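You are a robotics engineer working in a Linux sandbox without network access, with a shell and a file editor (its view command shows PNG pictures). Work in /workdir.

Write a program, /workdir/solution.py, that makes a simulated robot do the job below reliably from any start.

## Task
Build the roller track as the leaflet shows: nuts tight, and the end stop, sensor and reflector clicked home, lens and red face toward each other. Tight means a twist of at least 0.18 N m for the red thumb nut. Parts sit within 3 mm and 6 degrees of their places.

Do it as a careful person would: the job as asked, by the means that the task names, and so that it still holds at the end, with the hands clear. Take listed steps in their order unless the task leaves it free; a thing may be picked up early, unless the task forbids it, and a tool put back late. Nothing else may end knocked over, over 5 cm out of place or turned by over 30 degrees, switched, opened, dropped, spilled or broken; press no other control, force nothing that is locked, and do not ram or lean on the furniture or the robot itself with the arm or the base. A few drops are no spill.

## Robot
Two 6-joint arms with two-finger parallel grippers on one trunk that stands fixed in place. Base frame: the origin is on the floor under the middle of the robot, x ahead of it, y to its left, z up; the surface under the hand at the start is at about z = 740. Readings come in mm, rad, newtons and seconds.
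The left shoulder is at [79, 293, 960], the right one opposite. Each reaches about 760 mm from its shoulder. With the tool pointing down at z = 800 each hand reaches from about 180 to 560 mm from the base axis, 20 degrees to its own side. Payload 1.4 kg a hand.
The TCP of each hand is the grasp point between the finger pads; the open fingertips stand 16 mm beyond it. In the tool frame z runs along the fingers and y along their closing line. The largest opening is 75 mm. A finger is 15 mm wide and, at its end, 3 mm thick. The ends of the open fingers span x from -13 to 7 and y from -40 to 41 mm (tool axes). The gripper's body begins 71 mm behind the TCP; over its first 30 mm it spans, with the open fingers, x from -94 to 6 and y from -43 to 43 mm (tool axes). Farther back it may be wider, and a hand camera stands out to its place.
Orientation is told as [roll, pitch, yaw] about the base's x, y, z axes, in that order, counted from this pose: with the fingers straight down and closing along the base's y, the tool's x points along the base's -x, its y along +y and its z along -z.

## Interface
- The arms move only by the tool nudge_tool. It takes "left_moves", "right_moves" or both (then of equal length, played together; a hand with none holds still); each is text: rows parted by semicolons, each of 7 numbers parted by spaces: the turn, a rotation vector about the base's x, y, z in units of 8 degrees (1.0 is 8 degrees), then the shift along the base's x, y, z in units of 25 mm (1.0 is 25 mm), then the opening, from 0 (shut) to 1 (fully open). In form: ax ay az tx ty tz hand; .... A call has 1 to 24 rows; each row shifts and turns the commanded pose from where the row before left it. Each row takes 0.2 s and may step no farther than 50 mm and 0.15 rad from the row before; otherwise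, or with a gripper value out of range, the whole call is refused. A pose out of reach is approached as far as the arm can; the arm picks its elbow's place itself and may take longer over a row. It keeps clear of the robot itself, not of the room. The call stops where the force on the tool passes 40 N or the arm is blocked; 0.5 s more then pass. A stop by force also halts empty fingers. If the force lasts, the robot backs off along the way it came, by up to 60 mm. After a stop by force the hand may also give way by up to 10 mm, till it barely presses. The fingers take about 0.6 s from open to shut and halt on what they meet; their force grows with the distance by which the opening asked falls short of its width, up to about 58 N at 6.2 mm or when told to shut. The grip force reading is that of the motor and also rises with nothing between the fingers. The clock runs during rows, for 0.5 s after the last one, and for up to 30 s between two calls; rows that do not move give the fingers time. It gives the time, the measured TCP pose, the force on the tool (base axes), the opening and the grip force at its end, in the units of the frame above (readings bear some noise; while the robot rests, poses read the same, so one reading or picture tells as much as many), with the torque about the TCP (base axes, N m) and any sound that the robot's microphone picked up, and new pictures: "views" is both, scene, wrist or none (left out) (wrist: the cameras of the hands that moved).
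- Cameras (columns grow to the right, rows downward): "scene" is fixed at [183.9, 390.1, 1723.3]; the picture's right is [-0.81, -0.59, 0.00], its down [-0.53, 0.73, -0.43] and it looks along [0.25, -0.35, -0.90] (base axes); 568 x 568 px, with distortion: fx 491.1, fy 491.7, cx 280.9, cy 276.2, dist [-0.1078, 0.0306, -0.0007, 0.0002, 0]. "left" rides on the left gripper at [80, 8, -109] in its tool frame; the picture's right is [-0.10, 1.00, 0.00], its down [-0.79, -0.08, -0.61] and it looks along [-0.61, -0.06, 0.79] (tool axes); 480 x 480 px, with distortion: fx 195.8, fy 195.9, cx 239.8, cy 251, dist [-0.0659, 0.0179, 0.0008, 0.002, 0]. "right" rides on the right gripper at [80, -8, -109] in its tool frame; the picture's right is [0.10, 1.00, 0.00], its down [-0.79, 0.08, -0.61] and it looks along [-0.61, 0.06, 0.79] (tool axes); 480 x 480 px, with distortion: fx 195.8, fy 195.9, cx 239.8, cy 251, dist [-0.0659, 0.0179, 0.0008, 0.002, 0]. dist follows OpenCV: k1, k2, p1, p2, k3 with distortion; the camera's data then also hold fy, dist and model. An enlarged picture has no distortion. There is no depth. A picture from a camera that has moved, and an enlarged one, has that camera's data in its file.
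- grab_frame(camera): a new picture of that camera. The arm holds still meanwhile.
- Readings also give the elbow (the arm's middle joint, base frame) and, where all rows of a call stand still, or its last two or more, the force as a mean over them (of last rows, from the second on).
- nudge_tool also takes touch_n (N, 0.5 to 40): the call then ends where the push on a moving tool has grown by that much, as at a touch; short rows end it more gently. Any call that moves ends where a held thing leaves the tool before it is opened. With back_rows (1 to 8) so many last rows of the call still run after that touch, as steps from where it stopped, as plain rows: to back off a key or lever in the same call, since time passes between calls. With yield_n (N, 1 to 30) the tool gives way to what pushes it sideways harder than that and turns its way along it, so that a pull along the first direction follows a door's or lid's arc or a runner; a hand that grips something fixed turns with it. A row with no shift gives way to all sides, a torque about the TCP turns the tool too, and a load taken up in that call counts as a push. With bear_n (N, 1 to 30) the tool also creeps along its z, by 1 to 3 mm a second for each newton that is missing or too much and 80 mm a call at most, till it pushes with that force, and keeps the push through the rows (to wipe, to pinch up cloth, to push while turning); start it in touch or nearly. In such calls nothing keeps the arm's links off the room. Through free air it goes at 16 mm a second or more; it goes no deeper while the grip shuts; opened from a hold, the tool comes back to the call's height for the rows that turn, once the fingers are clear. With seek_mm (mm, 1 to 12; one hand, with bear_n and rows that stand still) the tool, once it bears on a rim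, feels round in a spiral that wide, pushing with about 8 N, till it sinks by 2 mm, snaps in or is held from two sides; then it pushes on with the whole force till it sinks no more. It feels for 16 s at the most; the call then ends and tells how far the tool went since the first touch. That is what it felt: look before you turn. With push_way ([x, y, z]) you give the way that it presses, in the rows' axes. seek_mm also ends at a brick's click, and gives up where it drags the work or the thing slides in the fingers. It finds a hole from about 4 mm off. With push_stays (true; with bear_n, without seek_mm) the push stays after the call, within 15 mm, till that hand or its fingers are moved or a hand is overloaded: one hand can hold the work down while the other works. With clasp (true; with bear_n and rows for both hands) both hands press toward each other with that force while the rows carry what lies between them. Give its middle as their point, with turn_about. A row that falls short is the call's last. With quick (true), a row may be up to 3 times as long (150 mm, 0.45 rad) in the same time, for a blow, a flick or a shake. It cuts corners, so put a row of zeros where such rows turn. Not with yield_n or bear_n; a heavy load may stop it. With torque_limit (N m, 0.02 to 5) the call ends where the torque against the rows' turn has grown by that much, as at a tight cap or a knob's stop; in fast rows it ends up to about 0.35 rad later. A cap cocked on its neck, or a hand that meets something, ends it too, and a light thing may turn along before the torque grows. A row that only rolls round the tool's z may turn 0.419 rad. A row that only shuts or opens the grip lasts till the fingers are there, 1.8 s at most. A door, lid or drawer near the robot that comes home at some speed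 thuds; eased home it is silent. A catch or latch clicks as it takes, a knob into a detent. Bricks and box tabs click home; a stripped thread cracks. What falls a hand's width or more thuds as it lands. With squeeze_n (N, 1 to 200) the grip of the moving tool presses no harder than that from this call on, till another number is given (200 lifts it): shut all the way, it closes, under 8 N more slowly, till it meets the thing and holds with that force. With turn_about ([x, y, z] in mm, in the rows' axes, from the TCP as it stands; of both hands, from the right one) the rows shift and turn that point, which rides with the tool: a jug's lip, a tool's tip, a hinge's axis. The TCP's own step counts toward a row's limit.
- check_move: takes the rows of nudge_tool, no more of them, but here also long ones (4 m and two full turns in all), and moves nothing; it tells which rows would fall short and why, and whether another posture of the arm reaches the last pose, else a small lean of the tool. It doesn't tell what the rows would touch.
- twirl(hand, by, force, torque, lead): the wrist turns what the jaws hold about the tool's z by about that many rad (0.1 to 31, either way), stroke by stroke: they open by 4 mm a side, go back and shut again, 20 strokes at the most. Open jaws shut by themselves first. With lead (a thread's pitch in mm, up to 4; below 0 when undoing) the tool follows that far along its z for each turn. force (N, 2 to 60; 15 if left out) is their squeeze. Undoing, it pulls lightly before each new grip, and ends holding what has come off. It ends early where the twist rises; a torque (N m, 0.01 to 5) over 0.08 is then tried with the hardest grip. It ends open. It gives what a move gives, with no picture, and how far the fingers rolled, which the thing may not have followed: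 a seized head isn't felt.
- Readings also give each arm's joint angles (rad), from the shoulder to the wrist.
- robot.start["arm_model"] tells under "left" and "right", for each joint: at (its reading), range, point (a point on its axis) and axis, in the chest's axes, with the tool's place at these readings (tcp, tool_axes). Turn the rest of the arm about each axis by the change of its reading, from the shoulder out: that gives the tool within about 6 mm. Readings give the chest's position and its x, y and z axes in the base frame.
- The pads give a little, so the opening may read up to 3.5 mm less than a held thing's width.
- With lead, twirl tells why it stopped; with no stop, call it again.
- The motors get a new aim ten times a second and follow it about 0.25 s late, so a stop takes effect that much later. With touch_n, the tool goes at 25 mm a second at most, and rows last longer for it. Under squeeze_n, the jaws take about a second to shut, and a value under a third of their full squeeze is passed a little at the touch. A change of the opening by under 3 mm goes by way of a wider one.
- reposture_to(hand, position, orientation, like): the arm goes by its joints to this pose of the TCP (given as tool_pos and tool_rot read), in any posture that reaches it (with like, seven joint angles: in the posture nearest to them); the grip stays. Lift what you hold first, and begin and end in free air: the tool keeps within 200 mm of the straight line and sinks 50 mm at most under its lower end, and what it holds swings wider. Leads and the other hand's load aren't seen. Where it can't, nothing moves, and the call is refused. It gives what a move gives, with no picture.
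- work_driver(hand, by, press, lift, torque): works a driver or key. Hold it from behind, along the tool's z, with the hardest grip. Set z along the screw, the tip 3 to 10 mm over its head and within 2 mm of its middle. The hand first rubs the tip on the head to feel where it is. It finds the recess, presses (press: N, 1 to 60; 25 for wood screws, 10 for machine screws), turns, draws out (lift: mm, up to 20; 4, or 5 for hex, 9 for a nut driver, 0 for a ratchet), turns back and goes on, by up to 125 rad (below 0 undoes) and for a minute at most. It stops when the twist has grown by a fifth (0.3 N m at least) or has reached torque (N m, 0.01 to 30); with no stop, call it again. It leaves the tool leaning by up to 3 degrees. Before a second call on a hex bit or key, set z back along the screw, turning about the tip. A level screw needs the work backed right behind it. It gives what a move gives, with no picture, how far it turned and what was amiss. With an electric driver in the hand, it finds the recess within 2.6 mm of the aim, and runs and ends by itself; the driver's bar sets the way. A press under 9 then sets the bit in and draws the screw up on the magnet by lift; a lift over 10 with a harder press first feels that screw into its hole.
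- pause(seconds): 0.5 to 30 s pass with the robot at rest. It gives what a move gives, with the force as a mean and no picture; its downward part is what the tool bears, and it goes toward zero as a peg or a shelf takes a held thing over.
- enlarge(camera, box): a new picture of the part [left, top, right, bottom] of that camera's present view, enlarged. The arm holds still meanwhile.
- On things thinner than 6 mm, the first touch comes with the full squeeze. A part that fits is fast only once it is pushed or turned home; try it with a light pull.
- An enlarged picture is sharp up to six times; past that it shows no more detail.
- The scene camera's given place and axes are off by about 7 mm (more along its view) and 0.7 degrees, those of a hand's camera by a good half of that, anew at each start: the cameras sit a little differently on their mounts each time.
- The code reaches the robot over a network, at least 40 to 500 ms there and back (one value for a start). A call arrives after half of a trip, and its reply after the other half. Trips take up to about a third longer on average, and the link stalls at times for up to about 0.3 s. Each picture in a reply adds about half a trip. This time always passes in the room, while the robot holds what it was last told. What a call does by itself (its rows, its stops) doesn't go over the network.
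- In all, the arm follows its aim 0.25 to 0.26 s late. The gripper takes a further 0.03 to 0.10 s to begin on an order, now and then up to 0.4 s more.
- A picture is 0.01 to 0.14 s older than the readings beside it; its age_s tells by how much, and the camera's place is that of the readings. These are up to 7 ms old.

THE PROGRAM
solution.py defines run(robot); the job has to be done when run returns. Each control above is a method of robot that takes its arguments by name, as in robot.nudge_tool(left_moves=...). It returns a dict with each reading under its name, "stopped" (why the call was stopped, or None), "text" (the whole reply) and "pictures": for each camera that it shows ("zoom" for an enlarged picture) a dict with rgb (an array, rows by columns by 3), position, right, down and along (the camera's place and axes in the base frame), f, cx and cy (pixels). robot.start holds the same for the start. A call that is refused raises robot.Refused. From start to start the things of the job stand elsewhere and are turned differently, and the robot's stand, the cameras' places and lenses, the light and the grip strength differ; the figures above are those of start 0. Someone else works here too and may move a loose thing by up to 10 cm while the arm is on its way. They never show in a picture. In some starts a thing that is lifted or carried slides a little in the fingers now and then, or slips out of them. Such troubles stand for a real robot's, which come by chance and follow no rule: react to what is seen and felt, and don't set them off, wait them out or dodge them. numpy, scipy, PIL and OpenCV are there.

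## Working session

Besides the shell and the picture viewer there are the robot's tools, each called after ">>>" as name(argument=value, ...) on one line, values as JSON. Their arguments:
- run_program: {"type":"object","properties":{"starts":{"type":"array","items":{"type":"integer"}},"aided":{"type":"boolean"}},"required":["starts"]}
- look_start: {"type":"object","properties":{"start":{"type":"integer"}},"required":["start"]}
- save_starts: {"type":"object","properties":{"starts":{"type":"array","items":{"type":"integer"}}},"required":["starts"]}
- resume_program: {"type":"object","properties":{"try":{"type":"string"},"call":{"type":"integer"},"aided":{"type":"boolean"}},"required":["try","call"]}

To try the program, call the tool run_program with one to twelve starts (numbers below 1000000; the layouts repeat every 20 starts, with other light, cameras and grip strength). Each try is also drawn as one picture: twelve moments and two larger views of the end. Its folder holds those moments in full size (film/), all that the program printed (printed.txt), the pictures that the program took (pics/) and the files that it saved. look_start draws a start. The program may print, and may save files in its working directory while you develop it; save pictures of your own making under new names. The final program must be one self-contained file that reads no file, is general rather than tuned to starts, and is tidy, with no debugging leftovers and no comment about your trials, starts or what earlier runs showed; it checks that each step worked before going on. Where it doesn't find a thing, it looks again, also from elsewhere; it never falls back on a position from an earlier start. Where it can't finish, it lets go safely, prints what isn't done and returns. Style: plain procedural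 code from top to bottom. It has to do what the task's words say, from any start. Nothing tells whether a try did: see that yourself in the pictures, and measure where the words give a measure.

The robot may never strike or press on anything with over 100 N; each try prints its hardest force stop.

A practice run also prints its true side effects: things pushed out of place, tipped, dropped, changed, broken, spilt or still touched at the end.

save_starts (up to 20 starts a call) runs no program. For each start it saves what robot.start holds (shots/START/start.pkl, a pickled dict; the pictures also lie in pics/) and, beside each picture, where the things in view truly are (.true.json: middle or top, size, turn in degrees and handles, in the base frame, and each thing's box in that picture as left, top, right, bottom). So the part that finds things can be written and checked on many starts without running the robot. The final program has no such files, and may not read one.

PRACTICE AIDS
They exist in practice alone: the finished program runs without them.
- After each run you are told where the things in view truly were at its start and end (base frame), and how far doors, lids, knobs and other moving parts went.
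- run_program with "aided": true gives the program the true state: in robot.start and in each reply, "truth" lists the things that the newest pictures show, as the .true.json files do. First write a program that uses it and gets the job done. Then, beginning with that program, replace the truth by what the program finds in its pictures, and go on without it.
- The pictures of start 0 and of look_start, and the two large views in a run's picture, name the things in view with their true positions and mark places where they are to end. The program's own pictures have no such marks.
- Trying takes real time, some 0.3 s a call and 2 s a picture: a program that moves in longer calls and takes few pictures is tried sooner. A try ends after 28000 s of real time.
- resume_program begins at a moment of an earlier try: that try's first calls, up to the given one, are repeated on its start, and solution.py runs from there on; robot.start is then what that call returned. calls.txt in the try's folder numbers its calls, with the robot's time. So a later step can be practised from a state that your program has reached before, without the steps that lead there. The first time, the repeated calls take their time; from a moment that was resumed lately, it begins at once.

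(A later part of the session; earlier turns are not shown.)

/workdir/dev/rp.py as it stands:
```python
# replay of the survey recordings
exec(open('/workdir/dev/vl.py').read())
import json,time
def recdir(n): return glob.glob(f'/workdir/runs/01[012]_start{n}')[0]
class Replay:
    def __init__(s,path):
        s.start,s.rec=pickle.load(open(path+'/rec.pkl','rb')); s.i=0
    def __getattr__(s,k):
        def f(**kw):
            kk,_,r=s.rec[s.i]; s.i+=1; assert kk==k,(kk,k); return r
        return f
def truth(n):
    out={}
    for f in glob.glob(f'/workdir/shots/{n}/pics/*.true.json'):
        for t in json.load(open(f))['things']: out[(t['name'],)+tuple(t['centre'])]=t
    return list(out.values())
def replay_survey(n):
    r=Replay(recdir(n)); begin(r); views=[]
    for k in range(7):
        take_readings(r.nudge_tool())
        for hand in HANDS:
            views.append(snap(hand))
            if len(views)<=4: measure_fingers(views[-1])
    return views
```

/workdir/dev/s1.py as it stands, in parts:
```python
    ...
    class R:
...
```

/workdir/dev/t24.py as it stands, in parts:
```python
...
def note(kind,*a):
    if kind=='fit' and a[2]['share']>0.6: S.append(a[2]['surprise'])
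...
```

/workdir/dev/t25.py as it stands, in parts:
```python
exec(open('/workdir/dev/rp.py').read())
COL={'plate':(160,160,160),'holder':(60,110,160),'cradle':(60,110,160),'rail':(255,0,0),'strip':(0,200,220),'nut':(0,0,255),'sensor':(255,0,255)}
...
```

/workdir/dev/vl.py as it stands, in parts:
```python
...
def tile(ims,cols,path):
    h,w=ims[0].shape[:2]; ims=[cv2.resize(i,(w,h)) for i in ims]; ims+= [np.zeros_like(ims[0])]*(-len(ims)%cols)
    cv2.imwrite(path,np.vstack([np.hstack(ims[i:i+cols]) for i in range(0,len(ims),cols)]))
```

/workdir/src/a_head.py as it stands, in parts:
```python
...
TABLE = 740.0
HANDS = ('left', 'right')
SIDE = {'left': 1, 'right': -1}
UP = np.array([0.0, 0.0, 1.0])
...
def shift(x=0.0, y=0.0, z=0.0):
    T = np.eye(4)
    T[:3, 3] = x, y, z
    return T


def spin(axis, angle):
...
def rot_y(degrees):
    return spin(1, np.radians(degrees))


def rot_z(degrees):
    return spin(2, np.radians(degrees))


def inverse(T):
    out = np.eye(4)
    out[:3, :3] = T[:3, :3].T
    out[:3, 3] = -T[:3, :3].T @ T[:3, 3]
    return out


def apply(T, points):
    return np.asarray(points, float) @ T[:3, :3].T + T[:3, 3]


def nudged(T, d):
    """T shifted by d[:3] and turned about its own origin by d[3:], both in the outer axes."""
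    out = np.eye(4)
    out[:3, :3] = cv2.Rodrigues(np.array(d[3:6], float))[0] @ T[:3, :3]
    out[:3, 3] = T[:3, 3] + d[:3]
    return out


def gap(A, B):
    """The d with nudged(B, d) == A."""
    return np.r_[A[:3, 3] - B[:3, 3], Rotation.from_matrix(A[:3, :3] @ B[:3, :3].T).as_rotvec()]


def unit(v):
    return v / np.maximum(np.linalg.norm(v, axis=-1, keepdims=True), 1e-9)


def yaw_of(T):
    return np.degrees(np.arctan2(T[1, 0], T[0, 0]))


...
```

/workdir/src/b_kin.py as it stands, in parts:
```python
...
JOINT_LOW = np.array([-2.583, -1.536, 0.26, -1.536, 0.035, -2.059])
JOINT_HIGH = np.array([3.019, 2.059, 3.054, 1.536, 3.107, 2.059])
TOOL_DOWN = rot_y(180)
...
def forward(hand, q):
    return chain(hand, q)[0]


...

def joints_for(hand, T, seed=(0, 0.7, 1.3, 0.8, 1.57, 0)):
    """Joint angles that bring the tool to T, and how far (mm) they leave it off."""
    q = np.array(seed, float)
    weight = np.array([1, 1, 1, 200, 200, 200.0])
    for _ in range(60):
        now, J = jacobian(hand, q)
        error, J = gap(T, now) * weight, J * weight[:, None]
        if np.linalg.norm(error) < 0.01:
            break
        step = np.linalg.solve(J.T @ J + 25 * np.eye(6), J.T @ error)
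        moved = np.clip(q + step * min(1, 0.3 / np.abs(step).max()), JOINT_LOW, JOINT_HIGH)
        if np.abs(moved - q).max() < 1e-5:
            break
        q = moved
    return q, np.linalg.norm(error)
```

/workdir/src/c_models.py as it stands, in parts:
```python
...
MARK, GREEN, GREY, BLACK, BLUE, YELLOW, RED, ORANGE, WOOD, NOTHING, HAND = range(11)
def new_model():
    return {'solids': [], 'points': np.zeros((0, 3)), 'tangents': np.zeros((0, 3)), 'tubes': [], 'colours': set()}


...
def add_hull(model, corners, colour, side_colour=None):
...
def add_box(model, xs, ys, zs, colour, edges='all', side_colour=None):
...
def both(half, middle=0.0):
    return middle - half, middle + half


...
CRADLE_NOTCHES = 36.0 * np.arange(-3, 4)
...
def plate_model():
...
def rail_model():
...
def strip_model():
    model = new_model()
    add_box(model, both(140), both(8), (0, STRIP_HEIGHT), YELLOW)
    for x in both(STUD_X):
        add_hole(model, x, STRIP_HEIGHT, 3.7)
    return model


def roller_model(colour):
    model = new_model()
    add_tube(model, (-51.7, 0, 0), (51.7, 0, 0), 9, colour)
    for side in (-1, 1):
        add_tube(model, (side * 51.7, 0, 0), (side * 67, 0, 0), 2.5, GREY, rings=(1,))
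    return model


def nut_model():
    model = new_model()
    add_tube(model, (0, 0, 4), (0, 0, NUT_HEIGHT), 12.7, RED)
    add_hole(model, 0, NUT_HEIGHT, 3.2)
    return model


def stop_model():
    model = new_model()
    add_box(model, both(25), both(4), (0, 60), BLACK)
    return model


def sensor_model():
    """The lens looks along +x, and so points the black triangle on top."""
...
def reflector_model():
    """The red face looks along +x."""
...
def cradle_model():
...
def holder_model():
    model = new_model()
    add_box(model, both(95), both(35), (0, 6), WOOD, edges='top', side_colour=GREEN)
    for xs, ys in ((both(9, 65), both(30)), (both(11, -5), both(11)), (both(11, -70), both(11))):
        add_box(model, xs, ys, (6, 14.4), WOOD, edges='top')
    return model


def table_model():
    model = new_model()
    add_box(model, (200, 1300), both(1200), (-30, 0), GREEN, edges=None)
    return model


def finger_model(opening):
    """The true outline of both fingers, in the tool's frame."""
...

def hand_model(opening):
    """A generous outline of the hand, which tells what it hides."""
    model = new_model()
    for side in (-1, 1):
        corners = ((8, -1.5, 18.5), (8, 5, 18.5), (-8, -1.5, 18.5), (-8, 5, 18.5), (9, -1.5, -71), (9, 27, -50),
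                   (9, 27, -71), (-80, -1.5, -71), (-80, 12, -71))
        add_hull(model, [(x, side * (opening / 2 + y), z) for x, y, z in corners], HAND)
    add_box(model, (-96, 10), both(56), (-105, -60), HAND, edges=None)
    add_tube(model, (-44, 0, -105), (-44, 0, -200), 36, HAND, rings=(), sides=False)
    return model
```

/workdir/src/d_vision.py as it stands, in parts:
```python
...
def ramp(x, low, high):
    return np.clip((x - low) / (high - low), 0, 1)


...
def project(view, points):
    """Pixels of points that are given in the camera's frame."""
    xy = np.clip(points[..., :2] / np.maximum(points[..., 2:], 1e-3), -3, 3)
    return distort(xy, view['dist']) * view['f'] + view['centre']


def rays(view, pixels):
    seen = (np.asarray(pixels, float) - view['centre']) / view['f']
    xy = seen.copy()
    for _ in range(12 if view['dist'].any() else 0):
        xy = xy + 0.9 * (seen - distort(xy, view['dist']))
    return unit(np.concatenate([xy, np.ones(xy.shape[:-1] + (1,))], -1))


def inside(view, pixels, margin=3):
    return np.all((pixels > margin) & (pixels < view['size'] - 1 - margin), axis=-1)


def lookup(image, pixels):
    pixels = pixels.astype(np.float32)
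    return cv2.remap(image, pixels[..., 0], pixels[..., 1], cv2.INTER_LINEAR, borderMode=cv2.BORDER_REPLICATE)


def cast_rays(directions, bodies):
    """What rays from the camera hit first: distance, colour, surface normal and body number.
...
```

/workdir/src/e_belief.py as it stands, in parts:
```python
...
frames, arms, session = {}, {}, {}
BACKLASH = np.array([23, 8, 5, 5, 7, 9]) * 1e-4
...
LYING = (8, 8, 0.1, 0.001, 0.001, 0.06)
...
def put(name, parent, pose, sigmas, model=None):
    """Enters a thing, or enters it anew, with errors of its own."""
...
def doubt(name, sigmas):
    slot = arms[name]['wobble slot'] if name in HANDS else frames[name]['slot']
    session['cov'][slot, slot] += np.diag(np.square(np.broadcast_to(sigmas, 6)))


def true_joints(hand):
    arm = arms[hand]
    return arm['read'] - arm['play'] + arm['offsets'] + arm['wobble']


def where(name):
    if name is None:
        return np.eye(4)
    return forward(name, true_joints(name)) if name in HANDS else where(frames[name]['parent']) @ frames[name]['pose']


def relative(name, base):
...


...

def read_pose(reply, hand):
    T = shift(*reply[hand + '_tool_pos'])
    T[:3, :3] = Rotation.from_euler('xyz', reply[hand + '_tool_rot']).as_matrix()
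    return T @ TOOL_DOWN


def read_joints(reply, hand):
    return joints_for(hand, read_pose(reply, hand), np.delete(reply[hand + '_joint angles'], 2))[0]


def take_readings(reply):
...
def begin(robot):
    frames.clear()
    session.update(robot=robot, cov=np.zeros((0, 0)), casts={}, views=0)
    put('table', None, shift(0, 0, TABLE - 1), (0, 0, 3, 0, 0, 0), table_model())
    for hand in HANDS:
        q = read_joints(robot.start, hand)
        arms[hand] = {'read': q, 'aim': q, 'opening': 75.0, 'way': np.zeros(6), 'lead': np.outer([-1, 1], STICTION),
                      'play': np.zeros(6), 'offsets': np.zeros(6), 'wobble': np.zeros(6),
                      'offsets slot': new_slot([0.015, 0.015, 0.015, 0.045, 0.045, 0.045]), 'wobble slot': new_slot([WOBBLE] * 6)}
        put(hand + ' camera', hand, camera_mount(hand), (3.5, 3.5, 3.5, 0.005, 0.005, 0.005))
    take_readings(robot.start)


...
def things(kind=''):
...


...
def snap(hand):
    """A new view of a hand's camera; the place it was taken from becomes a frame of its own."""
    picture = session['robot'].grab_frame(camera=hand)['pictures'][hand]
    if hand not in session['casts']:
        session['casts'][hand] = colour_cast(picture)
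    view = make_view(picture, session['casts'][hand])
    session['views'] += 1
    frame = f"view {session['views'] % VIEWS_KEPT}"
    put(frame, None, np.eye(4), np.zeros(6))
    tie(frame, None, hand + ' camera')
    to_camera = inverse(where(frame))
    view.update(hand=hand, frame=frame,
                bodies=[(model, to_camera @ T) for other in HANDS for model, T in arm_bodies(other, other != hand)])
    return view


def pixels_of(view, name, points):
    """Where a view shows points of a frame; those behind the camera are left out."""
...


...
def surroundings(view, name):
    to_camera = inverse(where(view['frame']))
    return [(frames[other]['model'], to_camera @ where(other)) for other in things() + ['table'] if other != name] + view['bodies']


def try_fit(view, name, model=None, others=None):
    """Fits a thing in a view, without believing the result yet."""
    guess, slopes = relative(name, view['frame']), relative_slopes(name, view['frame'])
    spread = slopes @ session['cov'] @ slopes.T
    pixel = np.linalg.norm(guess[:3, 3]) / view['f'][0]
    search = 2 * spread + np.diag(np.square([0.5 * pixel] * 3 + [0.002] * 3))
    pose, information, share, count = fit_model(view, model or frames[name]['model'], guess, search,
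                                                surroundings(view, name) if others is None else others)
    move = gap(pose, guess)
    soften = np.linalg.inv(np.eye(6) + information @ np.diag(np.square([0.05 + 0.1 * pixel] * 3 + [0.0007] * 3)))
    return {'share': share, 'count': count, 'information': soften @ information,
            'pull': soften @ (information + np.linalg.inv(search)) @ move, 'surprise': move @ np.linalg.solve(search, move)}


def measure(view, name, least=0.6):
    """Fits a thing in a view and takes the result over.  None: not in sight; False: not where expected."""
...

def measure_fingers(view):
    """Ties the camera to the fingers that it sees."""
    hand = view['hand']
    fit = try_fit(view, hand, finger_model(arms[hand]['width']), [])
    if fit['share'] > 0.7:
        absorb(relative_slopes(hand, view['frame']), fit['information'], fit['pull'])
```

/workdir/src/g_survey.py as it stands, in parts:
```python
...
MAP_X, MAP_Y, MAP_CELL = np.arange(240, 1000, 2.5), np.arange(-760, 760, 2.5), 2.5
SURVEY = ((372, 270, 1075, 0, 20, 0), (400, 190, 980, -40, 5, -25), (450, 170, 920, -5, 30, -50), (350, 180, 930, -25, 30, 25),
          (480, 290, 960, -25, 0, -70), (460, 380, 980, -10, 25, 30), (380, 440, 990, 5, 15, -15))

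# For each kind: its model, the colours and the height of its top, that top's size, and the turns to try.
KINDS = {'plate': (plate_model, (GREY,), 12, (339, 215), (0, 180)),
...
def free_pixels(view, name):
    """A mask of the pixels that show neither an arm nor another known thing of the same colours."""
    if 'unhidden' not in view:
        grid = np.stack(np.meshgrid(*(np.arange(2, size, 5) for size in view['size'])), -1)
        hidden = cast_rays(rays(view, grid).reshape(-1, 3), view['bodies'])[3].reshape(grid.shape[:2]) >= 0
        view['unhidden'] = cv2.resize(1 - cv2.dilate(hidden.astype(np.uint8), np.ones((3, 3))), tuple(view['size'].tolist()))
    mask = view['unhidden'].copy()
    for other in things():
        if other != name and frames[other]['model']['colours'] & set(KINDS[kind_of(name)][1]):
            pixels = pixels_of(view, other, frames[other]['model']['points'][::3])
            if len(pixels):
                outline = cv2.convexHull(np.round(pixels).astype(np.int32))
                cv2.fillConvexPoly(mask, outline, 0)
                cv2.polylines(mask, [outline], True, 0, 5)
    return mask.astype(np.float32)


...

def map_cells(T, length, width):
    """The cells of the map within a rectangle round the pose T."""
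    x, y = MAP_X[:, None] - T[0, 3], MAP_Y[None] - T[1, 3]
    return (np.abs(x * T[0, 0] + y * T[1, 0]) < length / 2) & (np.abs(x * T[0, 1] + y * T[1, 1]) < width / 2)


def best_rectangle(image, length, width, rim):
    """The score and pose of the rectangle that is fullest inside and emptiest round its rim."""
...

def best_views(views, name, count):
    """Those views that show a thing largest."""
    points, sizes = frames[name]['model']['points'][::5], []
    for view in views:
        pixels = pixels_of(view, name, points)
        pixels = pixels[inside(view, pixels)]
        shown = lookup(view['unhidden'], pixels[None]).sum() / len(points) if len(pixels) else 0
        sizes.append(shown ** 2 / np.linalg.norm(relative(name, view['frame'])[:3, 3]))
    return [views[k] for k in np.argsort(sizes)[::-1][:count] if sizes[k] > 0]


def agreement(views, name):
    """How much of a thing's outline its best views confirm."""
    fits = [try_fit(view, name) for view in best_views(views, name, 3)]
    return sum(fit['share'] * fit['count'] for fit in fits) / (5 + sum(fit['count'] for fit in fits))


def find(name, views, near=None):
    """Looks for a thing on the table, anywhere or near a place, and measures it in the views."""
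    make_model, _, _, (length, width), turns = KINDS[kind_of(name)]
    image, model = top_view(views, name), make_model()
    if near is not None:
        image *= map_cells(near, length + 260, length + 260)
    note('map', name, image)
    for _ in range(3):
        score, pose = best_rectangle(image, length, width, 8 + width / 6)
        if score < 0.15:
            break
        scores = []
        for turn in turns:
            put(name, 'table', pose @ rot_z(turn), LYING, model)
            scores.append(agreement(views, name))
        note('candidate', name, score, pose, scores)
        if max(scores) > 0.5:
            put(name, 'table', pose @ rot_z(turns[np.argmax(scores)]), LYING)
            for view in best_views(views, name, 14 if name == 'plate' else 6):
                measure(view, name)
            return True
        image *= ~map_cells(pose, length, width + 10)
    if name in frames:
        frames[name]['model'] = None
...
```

View /workdir/tmp/a.png

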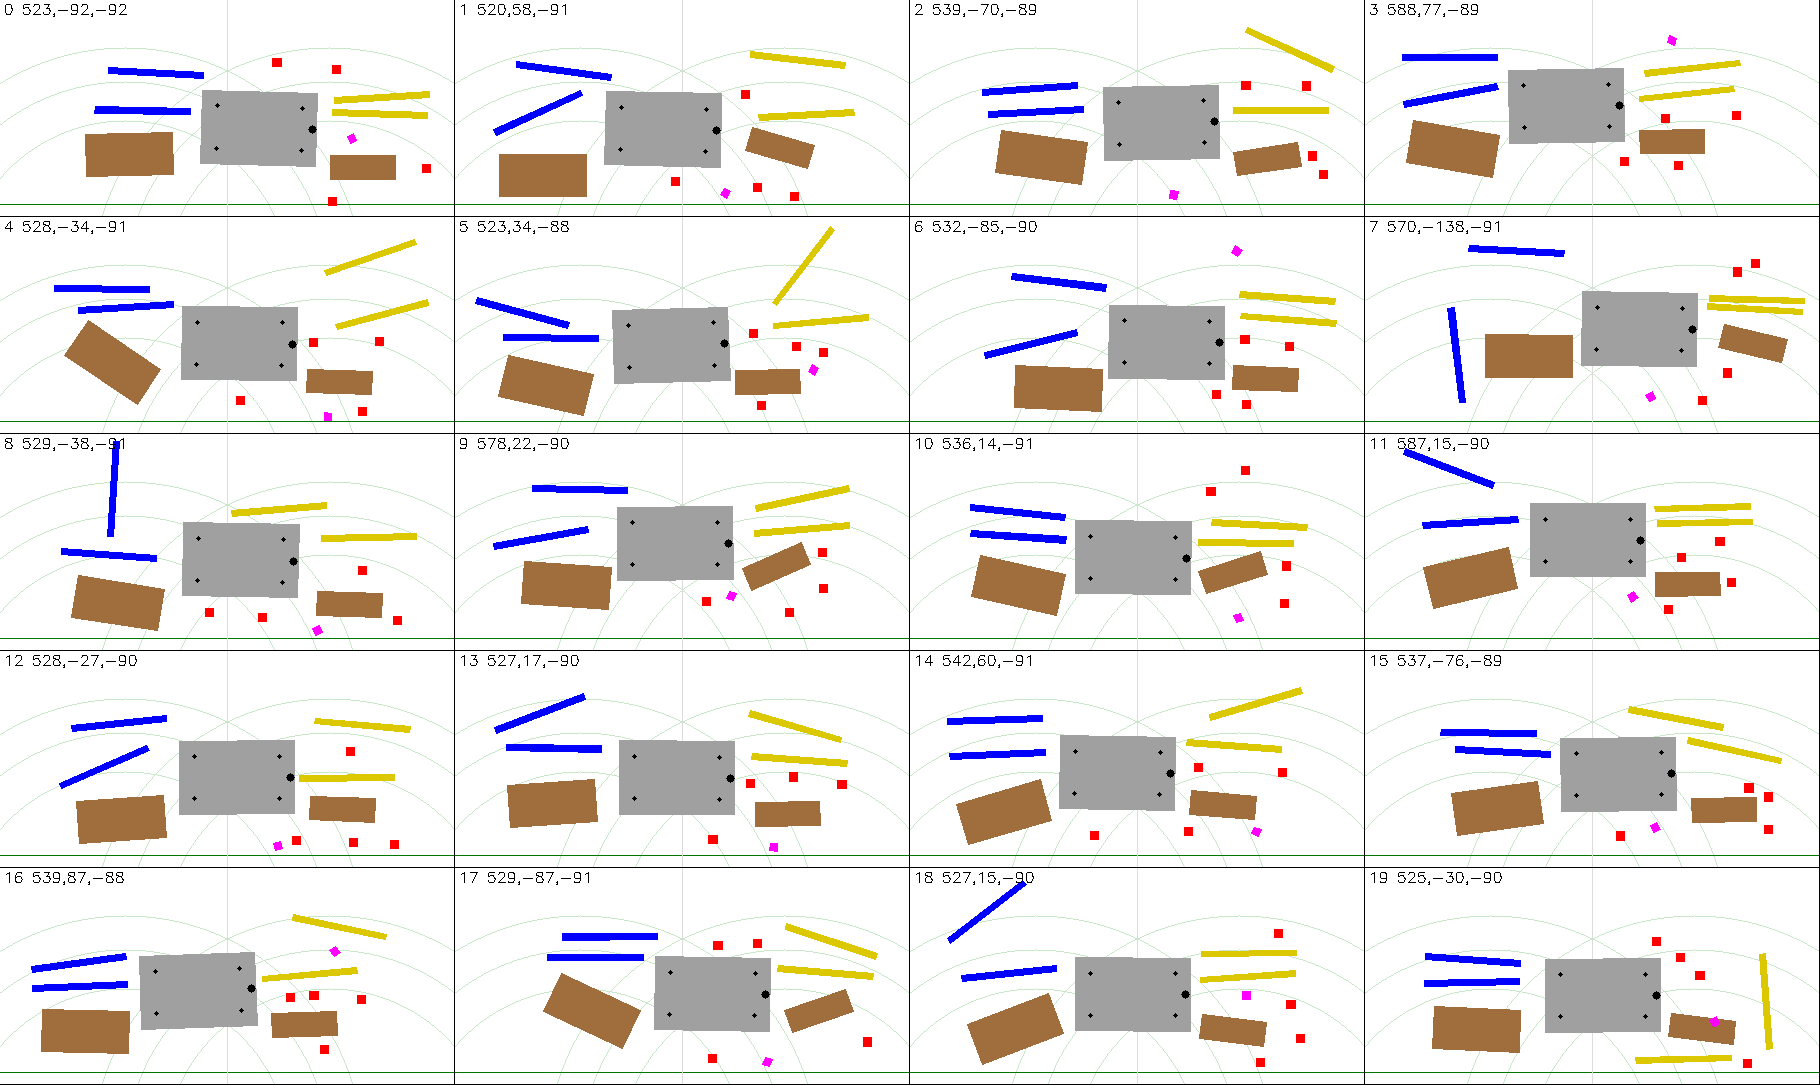

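```bash
cd /workdir && cat > dev/t26.py <<'EOF'
exec(open('/workdir/dev/rp.py').read())
def ortho(views):
    X,Y=np.arange(160,1100,4.),np.arange(-800,800,4.)
    cells=np.stack([*np.meshgrid(X,Y,indexing='ij'),np.full((len(X),len(Y)),739.)],-1); tot=0;W=0
    for view in views:
        cam=where(view['frame']); seen=apply(inverse(cam),cells); px=project(view,seen)
        ok=inside(view,px,2)&(seen[...,2]>0.4*np.linalg.norm(seen,axis=2))
        w=ok*((cam[2,3]-739)/(seen**2).sum(2)*300)**4*lookup(view['unhidden'].astype(np.float32),px)
        tot=tot+w[...,None]*lookup(view['rgb'],px); W=W+w
    im=np.ascontiguousarray((tot/(W[...,None]+1e-12))[::-1,::-1,::-1].astype(np.uint8))
    for x in (300,500,700,900): im[int((1100-x)/4),::6]=255
    return im
ims=[]
for n in range(20):
    views=replay_survey(n); find('plate',views); im=ortho(views); cv2.putText(im,str(n),(3,14),0,.5,(0,255,255),1); ims.append(im)
tile(ims,4,'/workdir/tmp/a.png')
EOF
python3 dev/t26.py
```

```text
(no output)
```

View /workdir/tmp/a.png

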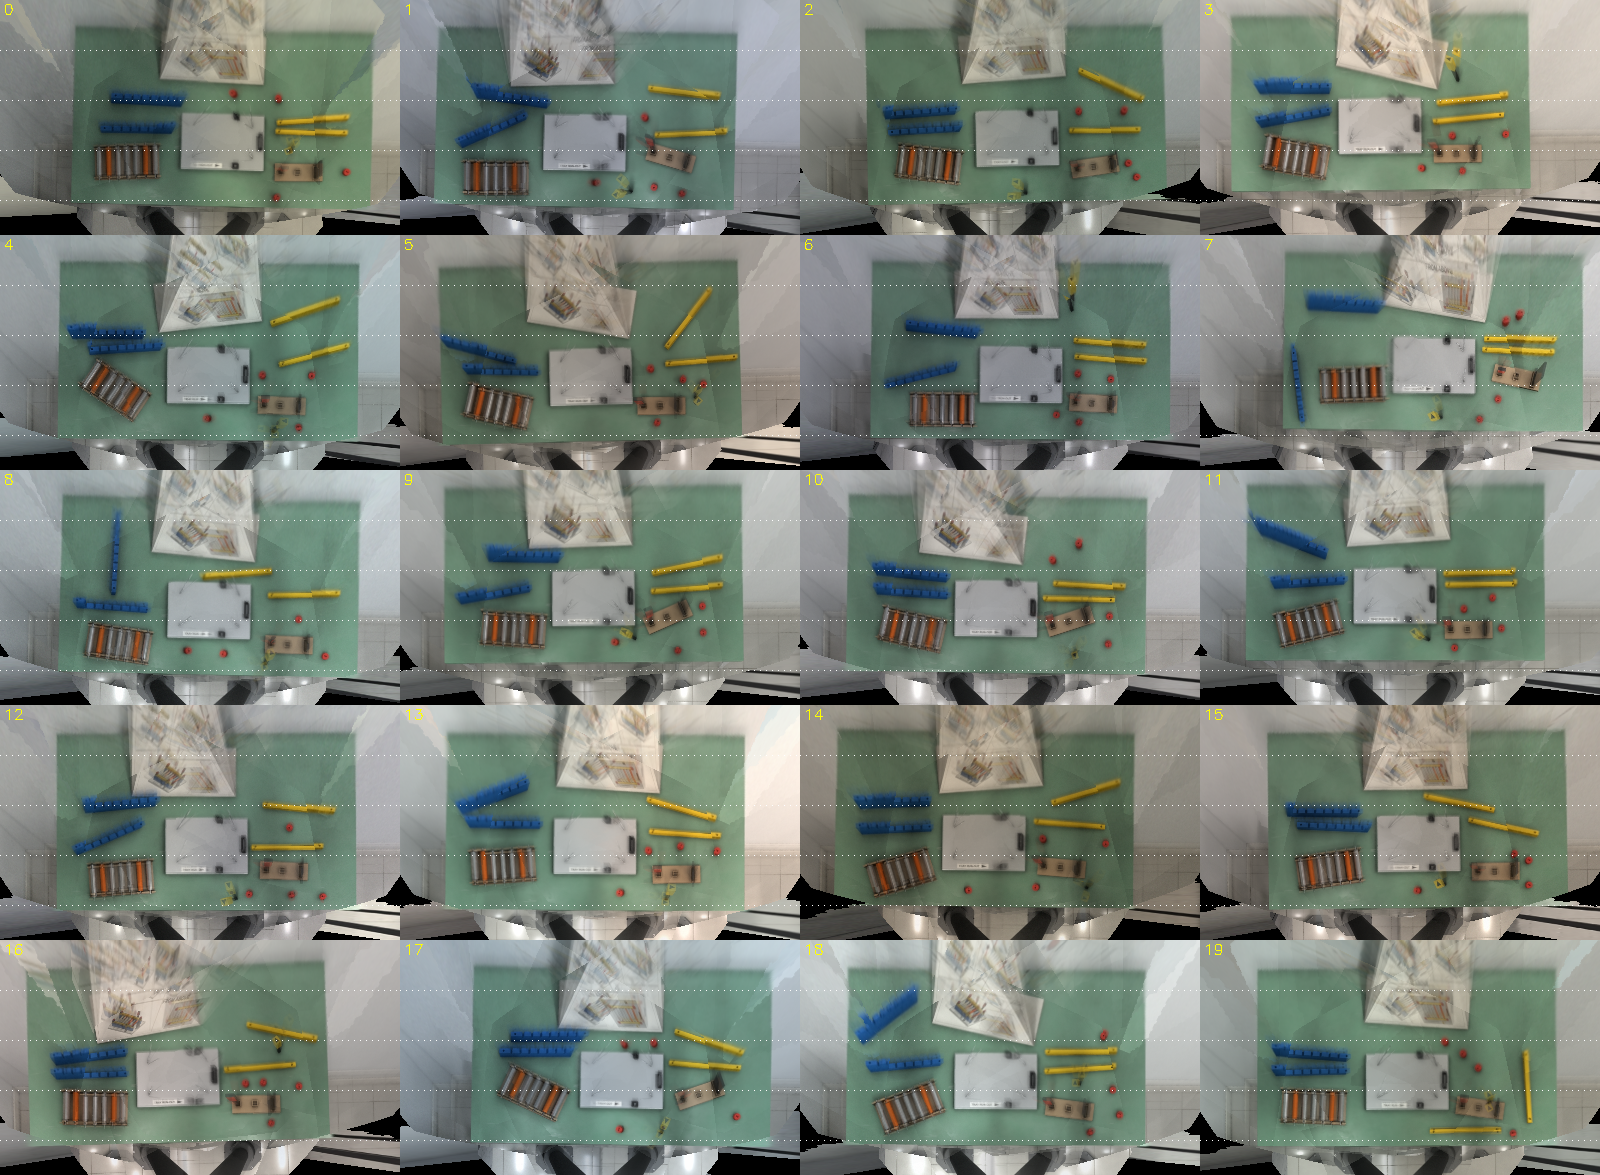

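```bash
cd /workdir
python3 - <<'EOF'
s=open('src/b_kin.py').read()
a=s.index('def joints_for')
s=s[:a]+'''def joints_for(hand, T):
    """Joint angles for a tool pose; the arm is stretched toward one that is out of reach."""
    s = -SIDE[hand]
    wrist = apply(T, (-44, 0, -166.3)) - (60, 300 * SIDE[hand], 0)
    heading = np.arctan2(wrist[1], wrist[0])
    local = spin(2, -heading) @ T
    pitch = np.arctan2(local[0, 2], -local[2, 2])
    yaw = np.arcsin(np.clip(local[1, 2], -1, 1))
    lean = spin(1, np.pi - pitch) @ spin(0, -yaw)
    roll = np.arctan2(*(inverse(lean) @ local)[1::-1, 0])
    out, up = np.hypot(*wrist[:2]) - 20 - 74 * np.sin(pitch), wrist[2] - 960 + 74 * np.cos(pitch)
    fore, bent = np.hypot(60, 245), np.arctan2(60, 245)
    elbow = np.arccos(np.clip((out ** 2 + up ** 2 - 264 ** 2 - fore ** 2) / (2 * 264 * fore), -1, 1))
    shoulder = np.arctan2(out, up) - np.arctan2(fore * np.sin(elbow), 264 + fore * np.cos(elbow))
    return np.array([s * heading, shoulder, elbow + bent, np.pi - pitch - shoulder - elbow - bent, np.pi / 2 - s * yaw, s * roll])


'''
open('src/b_kin.py','w').write(s)

s=open('src/e_belief.py').read()
s=s.replace('''    return T @ TOOL_DOWN


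def read_joints(reply, hand):
    return joints_for(hand, read_pose(reply, hand), np.delete(reply[hand + '_joint angles'], 2))[0]
''','''    return joints_for(hand, T @ TOOL_DOWN)
''').replace("def read_pose(","def read_joints(")
s=s.replace("return {'share': share, 'count': count,","return {'pose': pose, 'share': share, 'count': count,")
s=s.replace("'opening': 75.0,","'opening': 75.0, 'holds': None, 'astray': False,")
s=s.replace('''def measure_fingers(view):''','''def likeness(view, model, T):
    """How well a model at the pose T in the camera's frame explains the colours that it covers."""
    outline = project(view, apply(T, model['points']))
    low, high = np.maximum(outline.min(0), 0), np.minimum(outline.max(0), view['size'] - 1)
    pixels = np.stack(np.meshgrid(*np.linspace(low, high, 50).T), -1).reshape(-1, 2)
    colour, owner = cast_rays(rays(view, pixels), [(model, T)] + view['bodies'])[1::2]
    x, y = np.clip(np.round(pixels), 0, view['size'] - 1).astype(int)[(owner == 0) & (colour != MARK)].T
    return view['maps'][colour[(owner == 0) & (colour != MARK)], y, x].sum() / (len(x) + 5)


def measure_fingers(view):''')
open('src/e_belief.py','w').write(s)

s=open('src/c_models.py').read()
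s=s.replace('''def table_model():
    model = new_model()
    add_box(model, (200, 1300), both(1200), (-30, 0), GREEN, edges=None)
''','''def table_model(outline):
    model = new_model()
    add_hull(model, [(x, y, z) for x, y in outline for z in (-30, 0)], GREEN)
''')
s=s.replace('''def hand_model(opening):''','''def gripper_model(opening):
    """All of the hand that can run into things."""
    model = finger_model(opening)
    for side in (-1, 1):
        add_box(model, (-72, 7), sorted((side * opening / 2, side * (opening / 2 + 20))), (-71, -45), BLACK)
    add_box(model, (-94, 7), both(46), (-101, -71), BLACK)
    add_box(model, (-80, 70), both(30), (-190, -101), BLACK)
    add_box(model, both(15, 80), both(22), both(15, -109), BLACK)
    return model


def hand_model(opening):''')
open('src/c_models.py','w').write(s)
s=open('src/e_belief.py').read()
s=s.replace("table_model())","table_model([(200, -900), (200, 900), (1200, -900), (1200, 900)]))")
open('src/e_belief.py','w').write(s)
EOF
cat > src/f_motion.py <<'EOF'
# ---------------------------------------------------------------- moving

STICTION = np.array([5, 14, 10, 7, 8, 8]) * 1e-3
STIFFNESS = np.array([80, 80, 80, 15, 15, 15]) * 1e3
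JOINT_STEP = np.array([0.09, 0.08, 0.09, 0.12, 0.12, 0.13])
TRAVEL_HEIGHT = 125.0


class Trouble(Exception):
    """A step did not work out."""


def tool_pose(position, heading=0.0, pitch=0.0, roll=0.0):
    """Fingers down, then leaning forward by pitch, with forward turned to heading."""
    return shift(*position) @ rot_z(heading) @ rot_y(-pitch) @ rot_z(roll) @ TOOL_DOWN


def strain(hand, T):
    """How awkward a tool pose is for an arm: about 0 to 3, and infinite where it is out of reach."""
    q = joints_for(hand, T) - arms[hand]['offsets']
    room = np.minimum(q - JOINT_LOW, JOINT_HIGH - q)
    if q[2] < 0.45 or room.min() < 0.06 or not -1.3 < q[0] < 1.25:
        return np.inf
    return 2 * ramp(q[2], 1.1, 0.45) ** 2 + ramp(room.min(), 0.3, 0.06) + 0.3 * abs(q[4] - np.pi / 2) + ramp(q[0], 0.7, 1.25)


def toward_shoulder(hand, T):
    return unit(np.array([60, 300 * SIDE[hand], T[2, 3]]) - T[:3, 3])


def raised(hand, T, height):
    """The tool pose T lifted, and drawn in or leant as far as the arm's reach demands."""
    back = toward_shoulder(hand, T)
    for step in range(30):
        for lean in (0, 0.01 * step):
            pose = nudged(T, np.r_[height * UP + 5 * step * back, lean * np.cross(UP, back)])
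            if strain(hand, pose) < 2.6 + 0.05 * step:
                return pose
    raise Trouble('there is no way up from here')


def line(hand, start, goal):
    """Joint angles along a straight line of the tool."""
    d = gap(goal, start)
    count = int(np.linalg.norm(d[:3]) / 8 + np.linalg.norm(d[3:]) / 0.05) + 1
    return [joints_for(hand, nudged(start, d * k / count)) for k in range(1, count + 1)]


def paced(hand, path, speed):
    """The path from the present joints on, cut into rows that the arm can follow; speed is in mm a row."""
    corners = np.array([true_joints(hand), *path])
    fine = np.vstack([np.linspace(a, b, int(np.abs(b - a).max() / 0.03) + 1, endpoint=False)
                      for a, b in zip(corners, corners[1:])] + [corners[-1]])
    poses = [forward(hand, q) for q in fine]
    steps = np.array([gap(b, a) for a, b in zip(poses, poses[1:])])
    slow = np.where(fine[1:, 2] < 0.9, 0.6, 1)
    cost = np.max([np.linalg.norm(steps[:, :3], axis=1) / speed, np.linalg.norm(steps[:, 3:], axis=1) / 0.11,
                   np.abs(np.diff(fine, axis=0) / JOINT_STEP).max(1) / slow], axis=0)
    clock = np.r_[0, np.cumsum(cost + 1e-9)]
    count = int(clock[-1]) + 1 + (clock[-1] > 0.5) + (clock[-1] > 3)
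    shares = np.minimum(np.minimum(np.arange(1, count + 1) * 0.5, np.arange(count, 0, -1) * 0.4), 1)
    times = np.cumsum(shares) / shares.sum() * clock[-1]
    return np.stack([np.interp(times, clock, fine[:, j]) for j in range(6)], 1)


def lead_of(arm):
    return np.where(arm['way'] > 0, arm['lead'][1], arm['lead'][0])


def aims_for(hand, rows):
    """The commands that take the true joints through these rows, against stiction and backlash."""
    arm, aims = arms[hand], []
    moved_to, aim = true_joints(hand), arm['aim']
    for q in rows:
        moving = (np.abs(q - moved_to) > 0.0006) | arm['loaded']
        arm['way'] = np.where(moving, np.sign(q - moved_to), arm['way'])
        aim = np.where(moving, q - arm['offsets'] - arm['wobble'] + lead_of(arm) + arm['way'] * BACKLASH, aim)
        moved_to, arm['loaded'] = np.where(moving, q, moved_to), False
        aims.append(aim)
    return aims


def rows_for(hand, aims, opening=None):
    arm, rows = arms[hand], []
    opening = arm['opening'] if opening is None else opening
    for aim in aims:
        aim = np.clip(aim, JOINT_LOW + [0, 0, 0.12, 0, 0, 0], JOINT_HIGH)
        d = gap(forward(hand, aim), forward(hand, arm['aim']))
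        parts = int(max(np.linalg.norm(d[:3]) / 49, np.linalg.norm(d[3:]) / 0.148)) + 1
        rows += [np.r_[np.degrees(d[3:]) / 8 / parts, d[:3] / 25 / parts, opening / 75]] * parts
        arm['aim'] = aim
    return rows


def lose_aim(hand):
    """The robot has shifted its command by itself; the next free move tells where to."""
    arm = arms[hand]
    arm.update(aim=arm['read'] + arm['lead'].mean(0), astray=True)


def play(rows, **options):
    """Sends rows for one hand or both.  Returns why the arm stopped, if it did."""
    count = max(len(r) for r in rows.values())
    rows = {hand: r + [np.r_[np.zeros(6), r[-1][6]]] * (count - len(r)) for hand, r in rows.items()}
    for first in range(0, count, 24):
        texts = {hand + '_moves': ';'.join(' '.join(f'{v:.5f}' for v in row) for row in r[first:first + 24])
                 for hand, r in rows.items()}
        reply = take_readings(session['robot'].nudge_tool(**texts, **options))
        note('reply', reply)
        for hand in rows:
            arms[hand]['opening'] = 75 * rows[hand][0][6]
        if reply['stopped']:
            for hand in rows:
                lose_aim(hand)
            return reply['stopped']
    return None


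def learn_lag(hand, before, goal):
    """Learns from an arrival in free air how far each joint stays behind its command."""
    arm = arms[hand]
    if arm['astray']:
        arm.update(aim=arm['read'] + lead_of(arm), astray=False)
        return
    short = np.clip(goal - true_joints(hand), -0.015, 0.015) * (np.abs(goal - before) > 0.0006)
    arm['lead'] += short * np.where(np.outer([-1, 1], arm['way']) > 0, 0.9, 0.3)
    half = np.clip(np.diff(arm['lead'], axis=0)[0] / 2, 0.3 * STICTION, 2.5 * STICTION)
    arm['lead'] = arm['lead'].mean(0) + np.outer([-1, 1], half)


def follow(paths, speed=36, opening=None, free=True):
    """Takes hands along joint paths."""
    rows, before = {}, {}
    for hand, path in paths.items():
        before[hand] = true_joints(hand)
        aims = aims_for(hand, paced(hand, path, speed))
        rows[hand] = rows_for(hand, aims + aims[-1:], opening)
    stopped = play(rows)
    if stopped:
        raise Trouble('the arm was stopped: ' + stopped)
    for hand, path in paths.items():
        note('arrive', hand, before[hand], path[-1], free)
        if free:
            learn_lag(hand, before[hand], path[-1])


def slide(hand, goal, speed=12, **options):
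    follow({hand: line(hand, where(hand), goal)}, speed, **options)


def set_fingers(openings):
    play({hand: rows_for(hand, [arms[hand]['aim']] * 2, opening) for hand, opening in openings.items()})


def at_travel_height(hand, T):
    points = [(0, 0, 18), (95, 0, -94), (95, 0, -124)]
    if arms[hand]['holds']:
        points = np.vstack([points, apply(relative(arms[hand]['holds'], hand), frames[arms[hand]['holds']]['model']['points'])])
    return raised(hand, T, max(0, TABLE + TRAVEL_HEIGHT - apply(T, points)[:, 2].min()))


def route(hand, goal):
    """A path to a tool pose: straight if that is close by, else up, across and down."""
    now = where(hand)
    d = gap(goal, now)
    if np.linalg.norm(d[:2]) < 25 and np.abs(joints_for(hand, goal) - true_joints(hand))[4:].max() < 0.25:
        return line(hand, now, goal)
    top = at_travel_height(hand, goal)
    return line(hand, now, at_travel_height(hand, now)) + [joints_for(hand, top)] + line(hand, top, goal)


def rest_pose(hand):
    return tool_pose((300, 450 * SIDE[hand], 960), 20 * SIDE[hand], 10)


def stand_aside(hand):
    if np.linalg.norm(gap(rest_pose(hand), where(hand))[:3]) > 40:
        follow({hand: route(hand, rest_pose(hand))})


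def other(hand):
    return HANDS[hand == 'left']


def travel(hand, goal, opening=None):
    stand_aside(other(hand))
    follow({hand: route(hand, goal)}, opening=opening)


EOF
sed -i "s/'holds': None, 'astray': False,/'holds': None, 'astray': False, 'loaded': False,/" src/e_belief.py
sed -i "s/for other in HANDS for model, T in arm_bodies(other, other != hand)/for side in HANDS for model, T in arm_bodies(side, side != hand)/; s/return \[(frames\[other\]\['model'\], to_camera @ where(other)) for other in things() + \['table'\] if other != name\]/return [(frames[thing]['model'], to_camera @ where(thing)) for thing in things() + ['table'] if thing != name]/" src/e_belief.py
python3 - <<'EOF'
s=open('/workdir/src/g_survey.py').read()
a=s.index("# For each kind"); 
s=s[:a]+'''# For each kind: the colours and the height of its top, that top's size, and the turns to try.
KINDS = {'plate': ((GREY,), 12, (339, 215), (0, 180)),
         'holder': ((WOOD,), 6, (190, 70), (0, 180)),
         'cradle': ((WOOD, ORANGE, GREY), 20, (256, 124), (0,)),
         'rail': ((BLUE,), 22, (280, 18), (0,)),
         'strip': ((YELLOW,), 8, (280, 17), (0,)),
         'nut': ((RED,), 10, (24, 24), (0,)),
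         'sensor': ((YELLOW,), 66, (22, 22), (0, 30, 60))}
MODELS = {'plate': plate_model(), 'holder': holder_model(), 'cradle': cradle_model(), 'rail': rail_model(),
          'strip': strip_model(), 'nut': nut_model(), 'sensor': sensor_model(), 'stop': stop_model(),
          'reflector': reflector_model(), 'steel': roller_model(GREY), 'orange': roller_model(ORANGE)}
LOOSE = ('rail 1', 'rail 2', 'strip 1', 'strip 2', 'sensor', 'nut 1', 'nut 2', 'nut 3', 'nut 4')


def kind_of(name):
    return name.split()[0]


def riders(name):
    return [thing for thing in things() if frames[thing]['parent'] == name]


def unhidden(view):
    """A mask of the pixels that no arm hides."""
    if 'unhidden' not in view:
        grid = np.stack(np.meshgrid(*(np.arange(2, size, 5) for size in view['size'])), -1)
        hidden = cast_rays(rays(view, grid).reshape(-1, 3), view['bodies'])[3].reshape(grid.shape[:2]) >= 0
        view['unhidden'] = cv2.resize(1 - cv2.dilate(hidden.astype(np.uint8), np.ones((3, 3))), tuple(view['size'].tolist()))
    return view['unhidden']


def unexplained(view, colours):
    """A mask of the pixels that show neither an arm nor a known thing of these colours."""
    mask = unhidden(view).copy()
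    for thing in things():
        pixels = pixels_of(view, thing, frames[thing]['model']['points'][::3])
        if len(pixels) and frames[thing]['model']['colours'] & set(colours):
            outline = cv2.convexHull(np.round(pixels).astype(np.int32))
            cv2.fillConvexPoly(mask, outline, 0)
            cv2.polylines(mask, [outline], True, 0, 5)
    return mask.astype(np.float32)


def top_view(views, colours, height):
    """A map of how much the views agree to see these colours at a height above the table."""
    cells = np.stack([*np.meshgrid(MAP_X[::4], MAP_Y[::4], indexing='ij'), np.zeros((len(MAP_X) // 4, len(MAP_Y) // 4))], -1)
    cells += (1.5 * MAP_CELL, 1.5 * MAP_CELL, where('table')[2, 3] + height)
    total, weights = 0, 0
    for view in views:
        camera = where(view['frame'])
        seen = apply(inverse(camera), cells)
        pixels = project(view, seen)
        usable = inside(view, pixels, 2) & (seen[..., 2] > 0.4 * np.linalg.norm(seen, axis=2))
        sharpness = ((camera[2, 3] - cells[..., 2]) / (seen ** 2).sum(2) * 300) ** 2
        weight = cv2.erode(usable.astype(np.uint8), np.ones((3, 3))) * np.minimum(sharpness, 0.6)
        weight, pixels = (cv2.resize(a.astype(np.float32), None, fx=4, fy=4) for a in (weight, pixels))
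        weight = weight * lookup(unexplained(view, colours), pixels)
        total = total + weight * lookup(view['maps'][list(colours)].max(0), pixels)
        weights = weights + weight
    return total / (weights + 0.02)


'''+s[s.index('def map_cells'):s.index('def best_views')]+'''def best_views(views, name, count):
    """Those views that show a thing largest."""
    points, sizes = frames[name]['model']['points'][::5], []
    for view in views:
        pixels = pixels_of(view, name, points)
        pixels = pixels[inside(view, pixels)]
        shown = lookup(unhidden(view), pixels[None]).sum() / len(points) if len(pixels) else 0
        sizes.append(shown ** 2 / np.linalg.norm(relative(name, view['frame'])[:3, 3]))
    return [views[k] for k in np.argsort(sizes)[::-1][:count] if sizes[k] > 0]


def agreement(views, names):
    """How much of the things' outlines their best views confirm."""
    fits = [try_fit(view, name) for name in names for view in best_views(views, name, 3)]
    return sum(fit['share'] * fit['count'] for fit in fits) / (5 + sum(fit['count'] for fit in fits))


def lay(name, pose):
    """Enters a thing as lying on the table, roughly at this pose."""
    put(name, 'table', pose, LYING, MODELS[kind_of(name)])
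    if name == 'sensor':
        doubt(name, (0, 0, 3, 0, 0, 0.2))
    if name == 'holder' and 'stop' not in frames:
        put('stop', name, shift(65, 0, 6) @ rot_z(90), (0.5, 0.5, 0.3, 0.02, 0.02, 0.02), MODELS['stop'])
        put('reflector', name, shift(-70, 0, 6) @ rot_z(-90), (0.5, 0.5, 0.3, 0.02, 0.02, 0.04), MODELS['reflector'])


def find(name, views, near=None):
    """Looks for a thing on the table, anywhere or near a place, and measures it in the views."""
    colours, height, (length, width), turns = KINDS[kind_of(name)]
    if name in frames:
        frames[name]['model'] = None
    image = top_view(views, colours, height)
    if near is not None:
        image *= map_cells(near, length + 260, length + 260)
    note('map', name, image)
    for _ in range(3):
        score, pose = best_rectangle(image, length, width, 8 + width / 6)
        if score < 0.15:
            break
        scores = []
        for turn in turns:
            lay(name, pose @ rot_z(turn))
            scores.append(agreement(views, [name] + riders(name)))
        note('candidate', name, score, pose, scores)
        if max(scores) > 0.5:
            lay(name, pose @ rot_z(turns[np.argmax(scores)]))
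            for thing in [name] + riders(name):
                for view in best_views(views, thing, 14 if thing == 'plate' else 6):
                    measure(view, thing)
            return True
        frames[name]['model'] = None
        image *= ~map_cells(pose, length, width + 10)
    return False


def find_rollers(views):
    """Tells the rollers in the cradle by their colour."""
    orange = top_view(views, (ORANGE,), 22)
    poses = [shift(x, 0, 20.3) @ rot_z(90) for x in CRADLE_NOTCHES]
    order = np.argsort([-orange[map_cells(where('cradle') @ pose, 80, 10)].mean() for pose in poses])
    names = ['orange 1', 'orange 2'] + [f'steel {k}' for k in range(1, 6)]
    for name, notch in zip(names, order):
        put(name, 'cradle', poses[notch], (0.6, 2, 0.2, 0.003, 0.001, 0.01), MODELS[kind_of(name)])
    for name in names:
        for view in best_views(views, name, 2):
            measure(view, name)


def find_table(views):
    green = cv2.morphologyEx((top_view(views, (GREEN,), 0) > 0.6).astype(np.uint8), cv2.MORPH_OPEN, np.ones((7, 7)))
    outline = max(cv2.findContours(green, cv2.RETR_EXTERNAL, cv2.CHAIN_APPROX_SIMPLE)[0], key=cv2.contourArea)
    frames['table']['model'] = table_model(cv2.boxPoints(cv2.minAreaRect(outline))[:, ::-1] * MAP_CELL + (MAP_X[0], MAP_Y[0]))


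def survey(hands=HANDS, aside=0):
    """Views of the whole table."""
    views = []
    for x, y, z, heading, pitch, roll in SURVEY:
        follow({hand: route(hand, tool_pose((x - aside, (y + aside) * SIDE[hand], z), heading * SIDE[hand], pitch + aside / 3,
                                            roll * SIDE[hand])) for hand in hands})
        views += [snap(hand) for hand in hands]
    return views


def find_everything():
    for aside in (0, 30):
        views = survey(HANDS, aside)
        for view in views[:4]:
            measure_fingers(view)
        if 'plate' in things() or find('plate', views):
            find_table(views)
            for name in ('holder', 'cradle') + LOOSE:
                if name not in things() and find(name, views) and name == 'cradle':
                    find_rollers(views)
        missing = [name for name in ('plate', 'holder', 'cradle') + LOOSE if name not in things()]
        if not missing:
            return
    raise Trouble('not found: ' + ', '.join(missing))


'''
open('/workdir/src/g_survey.py','w').write(s)
EOF
cat > dev/t23.py <<'EOF'
exec(open('/workdir/dev/rp.py').read())
NAMES={'rail':'notched rail','strip':'guide strip','nut':'red thumb nut','steel':'steel roller','orange':'orange roller','stop':'end stop'}
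def follow(*a,**k): take_readings(session['robot'].nudge_tool())
for n in map(int,sys.argv[1:]):
    t=time.time(); begin(Replay(recdir(n))); find_everything(); A=[];B=[];N=[]
    for name in things():
        k=kind_of(name)
        if k in NAMES:
            c=np.array([x['centre'][:2] for x in truth(n) if x['name']==NAMES[k]]); p=where(name)[:2,3]
            j=np.linalg.norm(c-p,axis=1).argmin(); A.append(p);B.append(c[j]);N.append(name)
    A=np.array(A);B=np.array(B); a=A-A.mean(0);b=B-B.mean(0)
    ang=np.arctan2((a[:,0]*b[:,1]-a[:,1]*b[:,0]).sum(),(a*b).sum()); R=rot_z(np.degrees(ang))[:2,:2]
    res=np.linalg.norm(a@R.T-b,axis=1)
    c=frames['table']['model']['solids'][0]['corners'][1::2,:2]
    print(n,'res %.1f max %.1f'%(res.mean(),res.max()),N[res.argmax()],'tz %.1f'%where('table')[2,3],'holder %.0f'%yaw_of(where('holder')),'sensor z %.1f'%frames['sensor']['pose'][2,3],'table',np.round(c[np.argsort(c[:,0])[:2]]).ravel(),'%.0fs'%(time.time()-t))
    pickle.dump((frames,arms,{k:v for k,v in session.items() if k!='robot'}),open(f'/workdir/tmp/state{n}.pkl','wb'))
EOF
(python3 dev/t23.py 0 1 2 3 4 5 6 7 8 9 > tmp/o1.txt 2>&1 &  python3 dev/t23.py 10 11 12 13 14 15 16 17 18 19 > tmp/o2.txt 2>&1; wait; cat tmp/o1.txt tmp/o2.txt)
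```

```text
0 res 0.9 max 2.0 steel 3 tz 738.8 holder -90 sensor z 1.4 table [ 256. -681.  286.  515.] 7s
1 res 0.7 max 1.2 nut 4 tz 741.6 holder -106 sensor z 0.7 table [ 258. -535.  279.  662.] 7s
2 res 1.1 max 2.6 steel 4 tz 737.9 holder -81 sensor z 1.2 table [ 277.  526.  298. -670.] 7s
3 res 1.1 max 2.8 steel 4 tz 738.0 holder -89 sensor z -0.6 table [ 330. -522.  330.  672.] 7s
4 res 0.7 max 1.5 steel 4 tz 742.3 holder -92 sensor z 0.3 table [ 270. -630.  284.  567.] 7s
5 res 0.9 max 1.6 nut 1 tz 741.2 holder -89 sensor z 0.5 table [ 254.  625.  289. -570.] 7s
6 res 0.8 max 2.3 rail 2 tz 740.2 holder -92 sensor z -1.0 table [ 275. -679.  286.  517.] 7s
7 res 3.9 max 24.3 strip 2 tz 739.7 holder -103 sensor z 0.6 table [ 312. -730.  319.  466.] 7s
8 res 0.9 max 2.1 steel 1 tz 740.7 holder -92 sensor z 0.9 table [ 263. -629.  293.  567.] 7s
9 res 1.2 max 2.1 steel 5 tz 738.3 holder -66 sensor z 0.9 table [ 322. -572.  322.  620.] 8s
10 res 0.9 max 1.7 steel 3 tz 738.8 holder -72 sensor z 0.5 table [ 281. -581.  290.  616.] 7s
11 res 1.0 max 1.9 steel 2 tz 737.5 holder -89 sensor z 1.0 table [ 335. -580.  335.  615.] 7s
12 res 0.9 max 3.3 steel 4 tz 742.9 holder -92 sensor z 0.8 table [ 272.  570.  280. -626.] 7s
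13 res 1.3 max 2.5 steel 2 tz 741.5 holder -89 sensor z 0.4 table [ 272. -577.  279.  617.] 7s
14 res 0.7 max 1.3 stop tz 742.7 holder -95 sensor z 0.8 table [ 282. -532.  295.  664.] 7s
15 res 1.1 max 4.1 steel 3 tz 739.9 holder -89 sensor z 0.7 table [ 279.  522.  291. -674.] 7s
16 res 0.5 max 1.2 steel 5 tz 740.1 holder -88 sensor z 0.3 table [ 268.  676.  305. -520.] 7s
17 res 0.6 max 1.6 nut 2 tz 740.7 holder -71 sensor z 0.7 table [ 267. -681.  289.  517.] 7s
18 res 1.0 max 2.1 nut 4 tz 741.3 holder -97 sensor z -0.2 table [ 273. -580.  280.  614.] 8s
19 res 1.0 max 1.8 strip 1 tz 739.7 holder -97 sensor z 6.7 table [ 272. -628.  272.  565.] 8s
```

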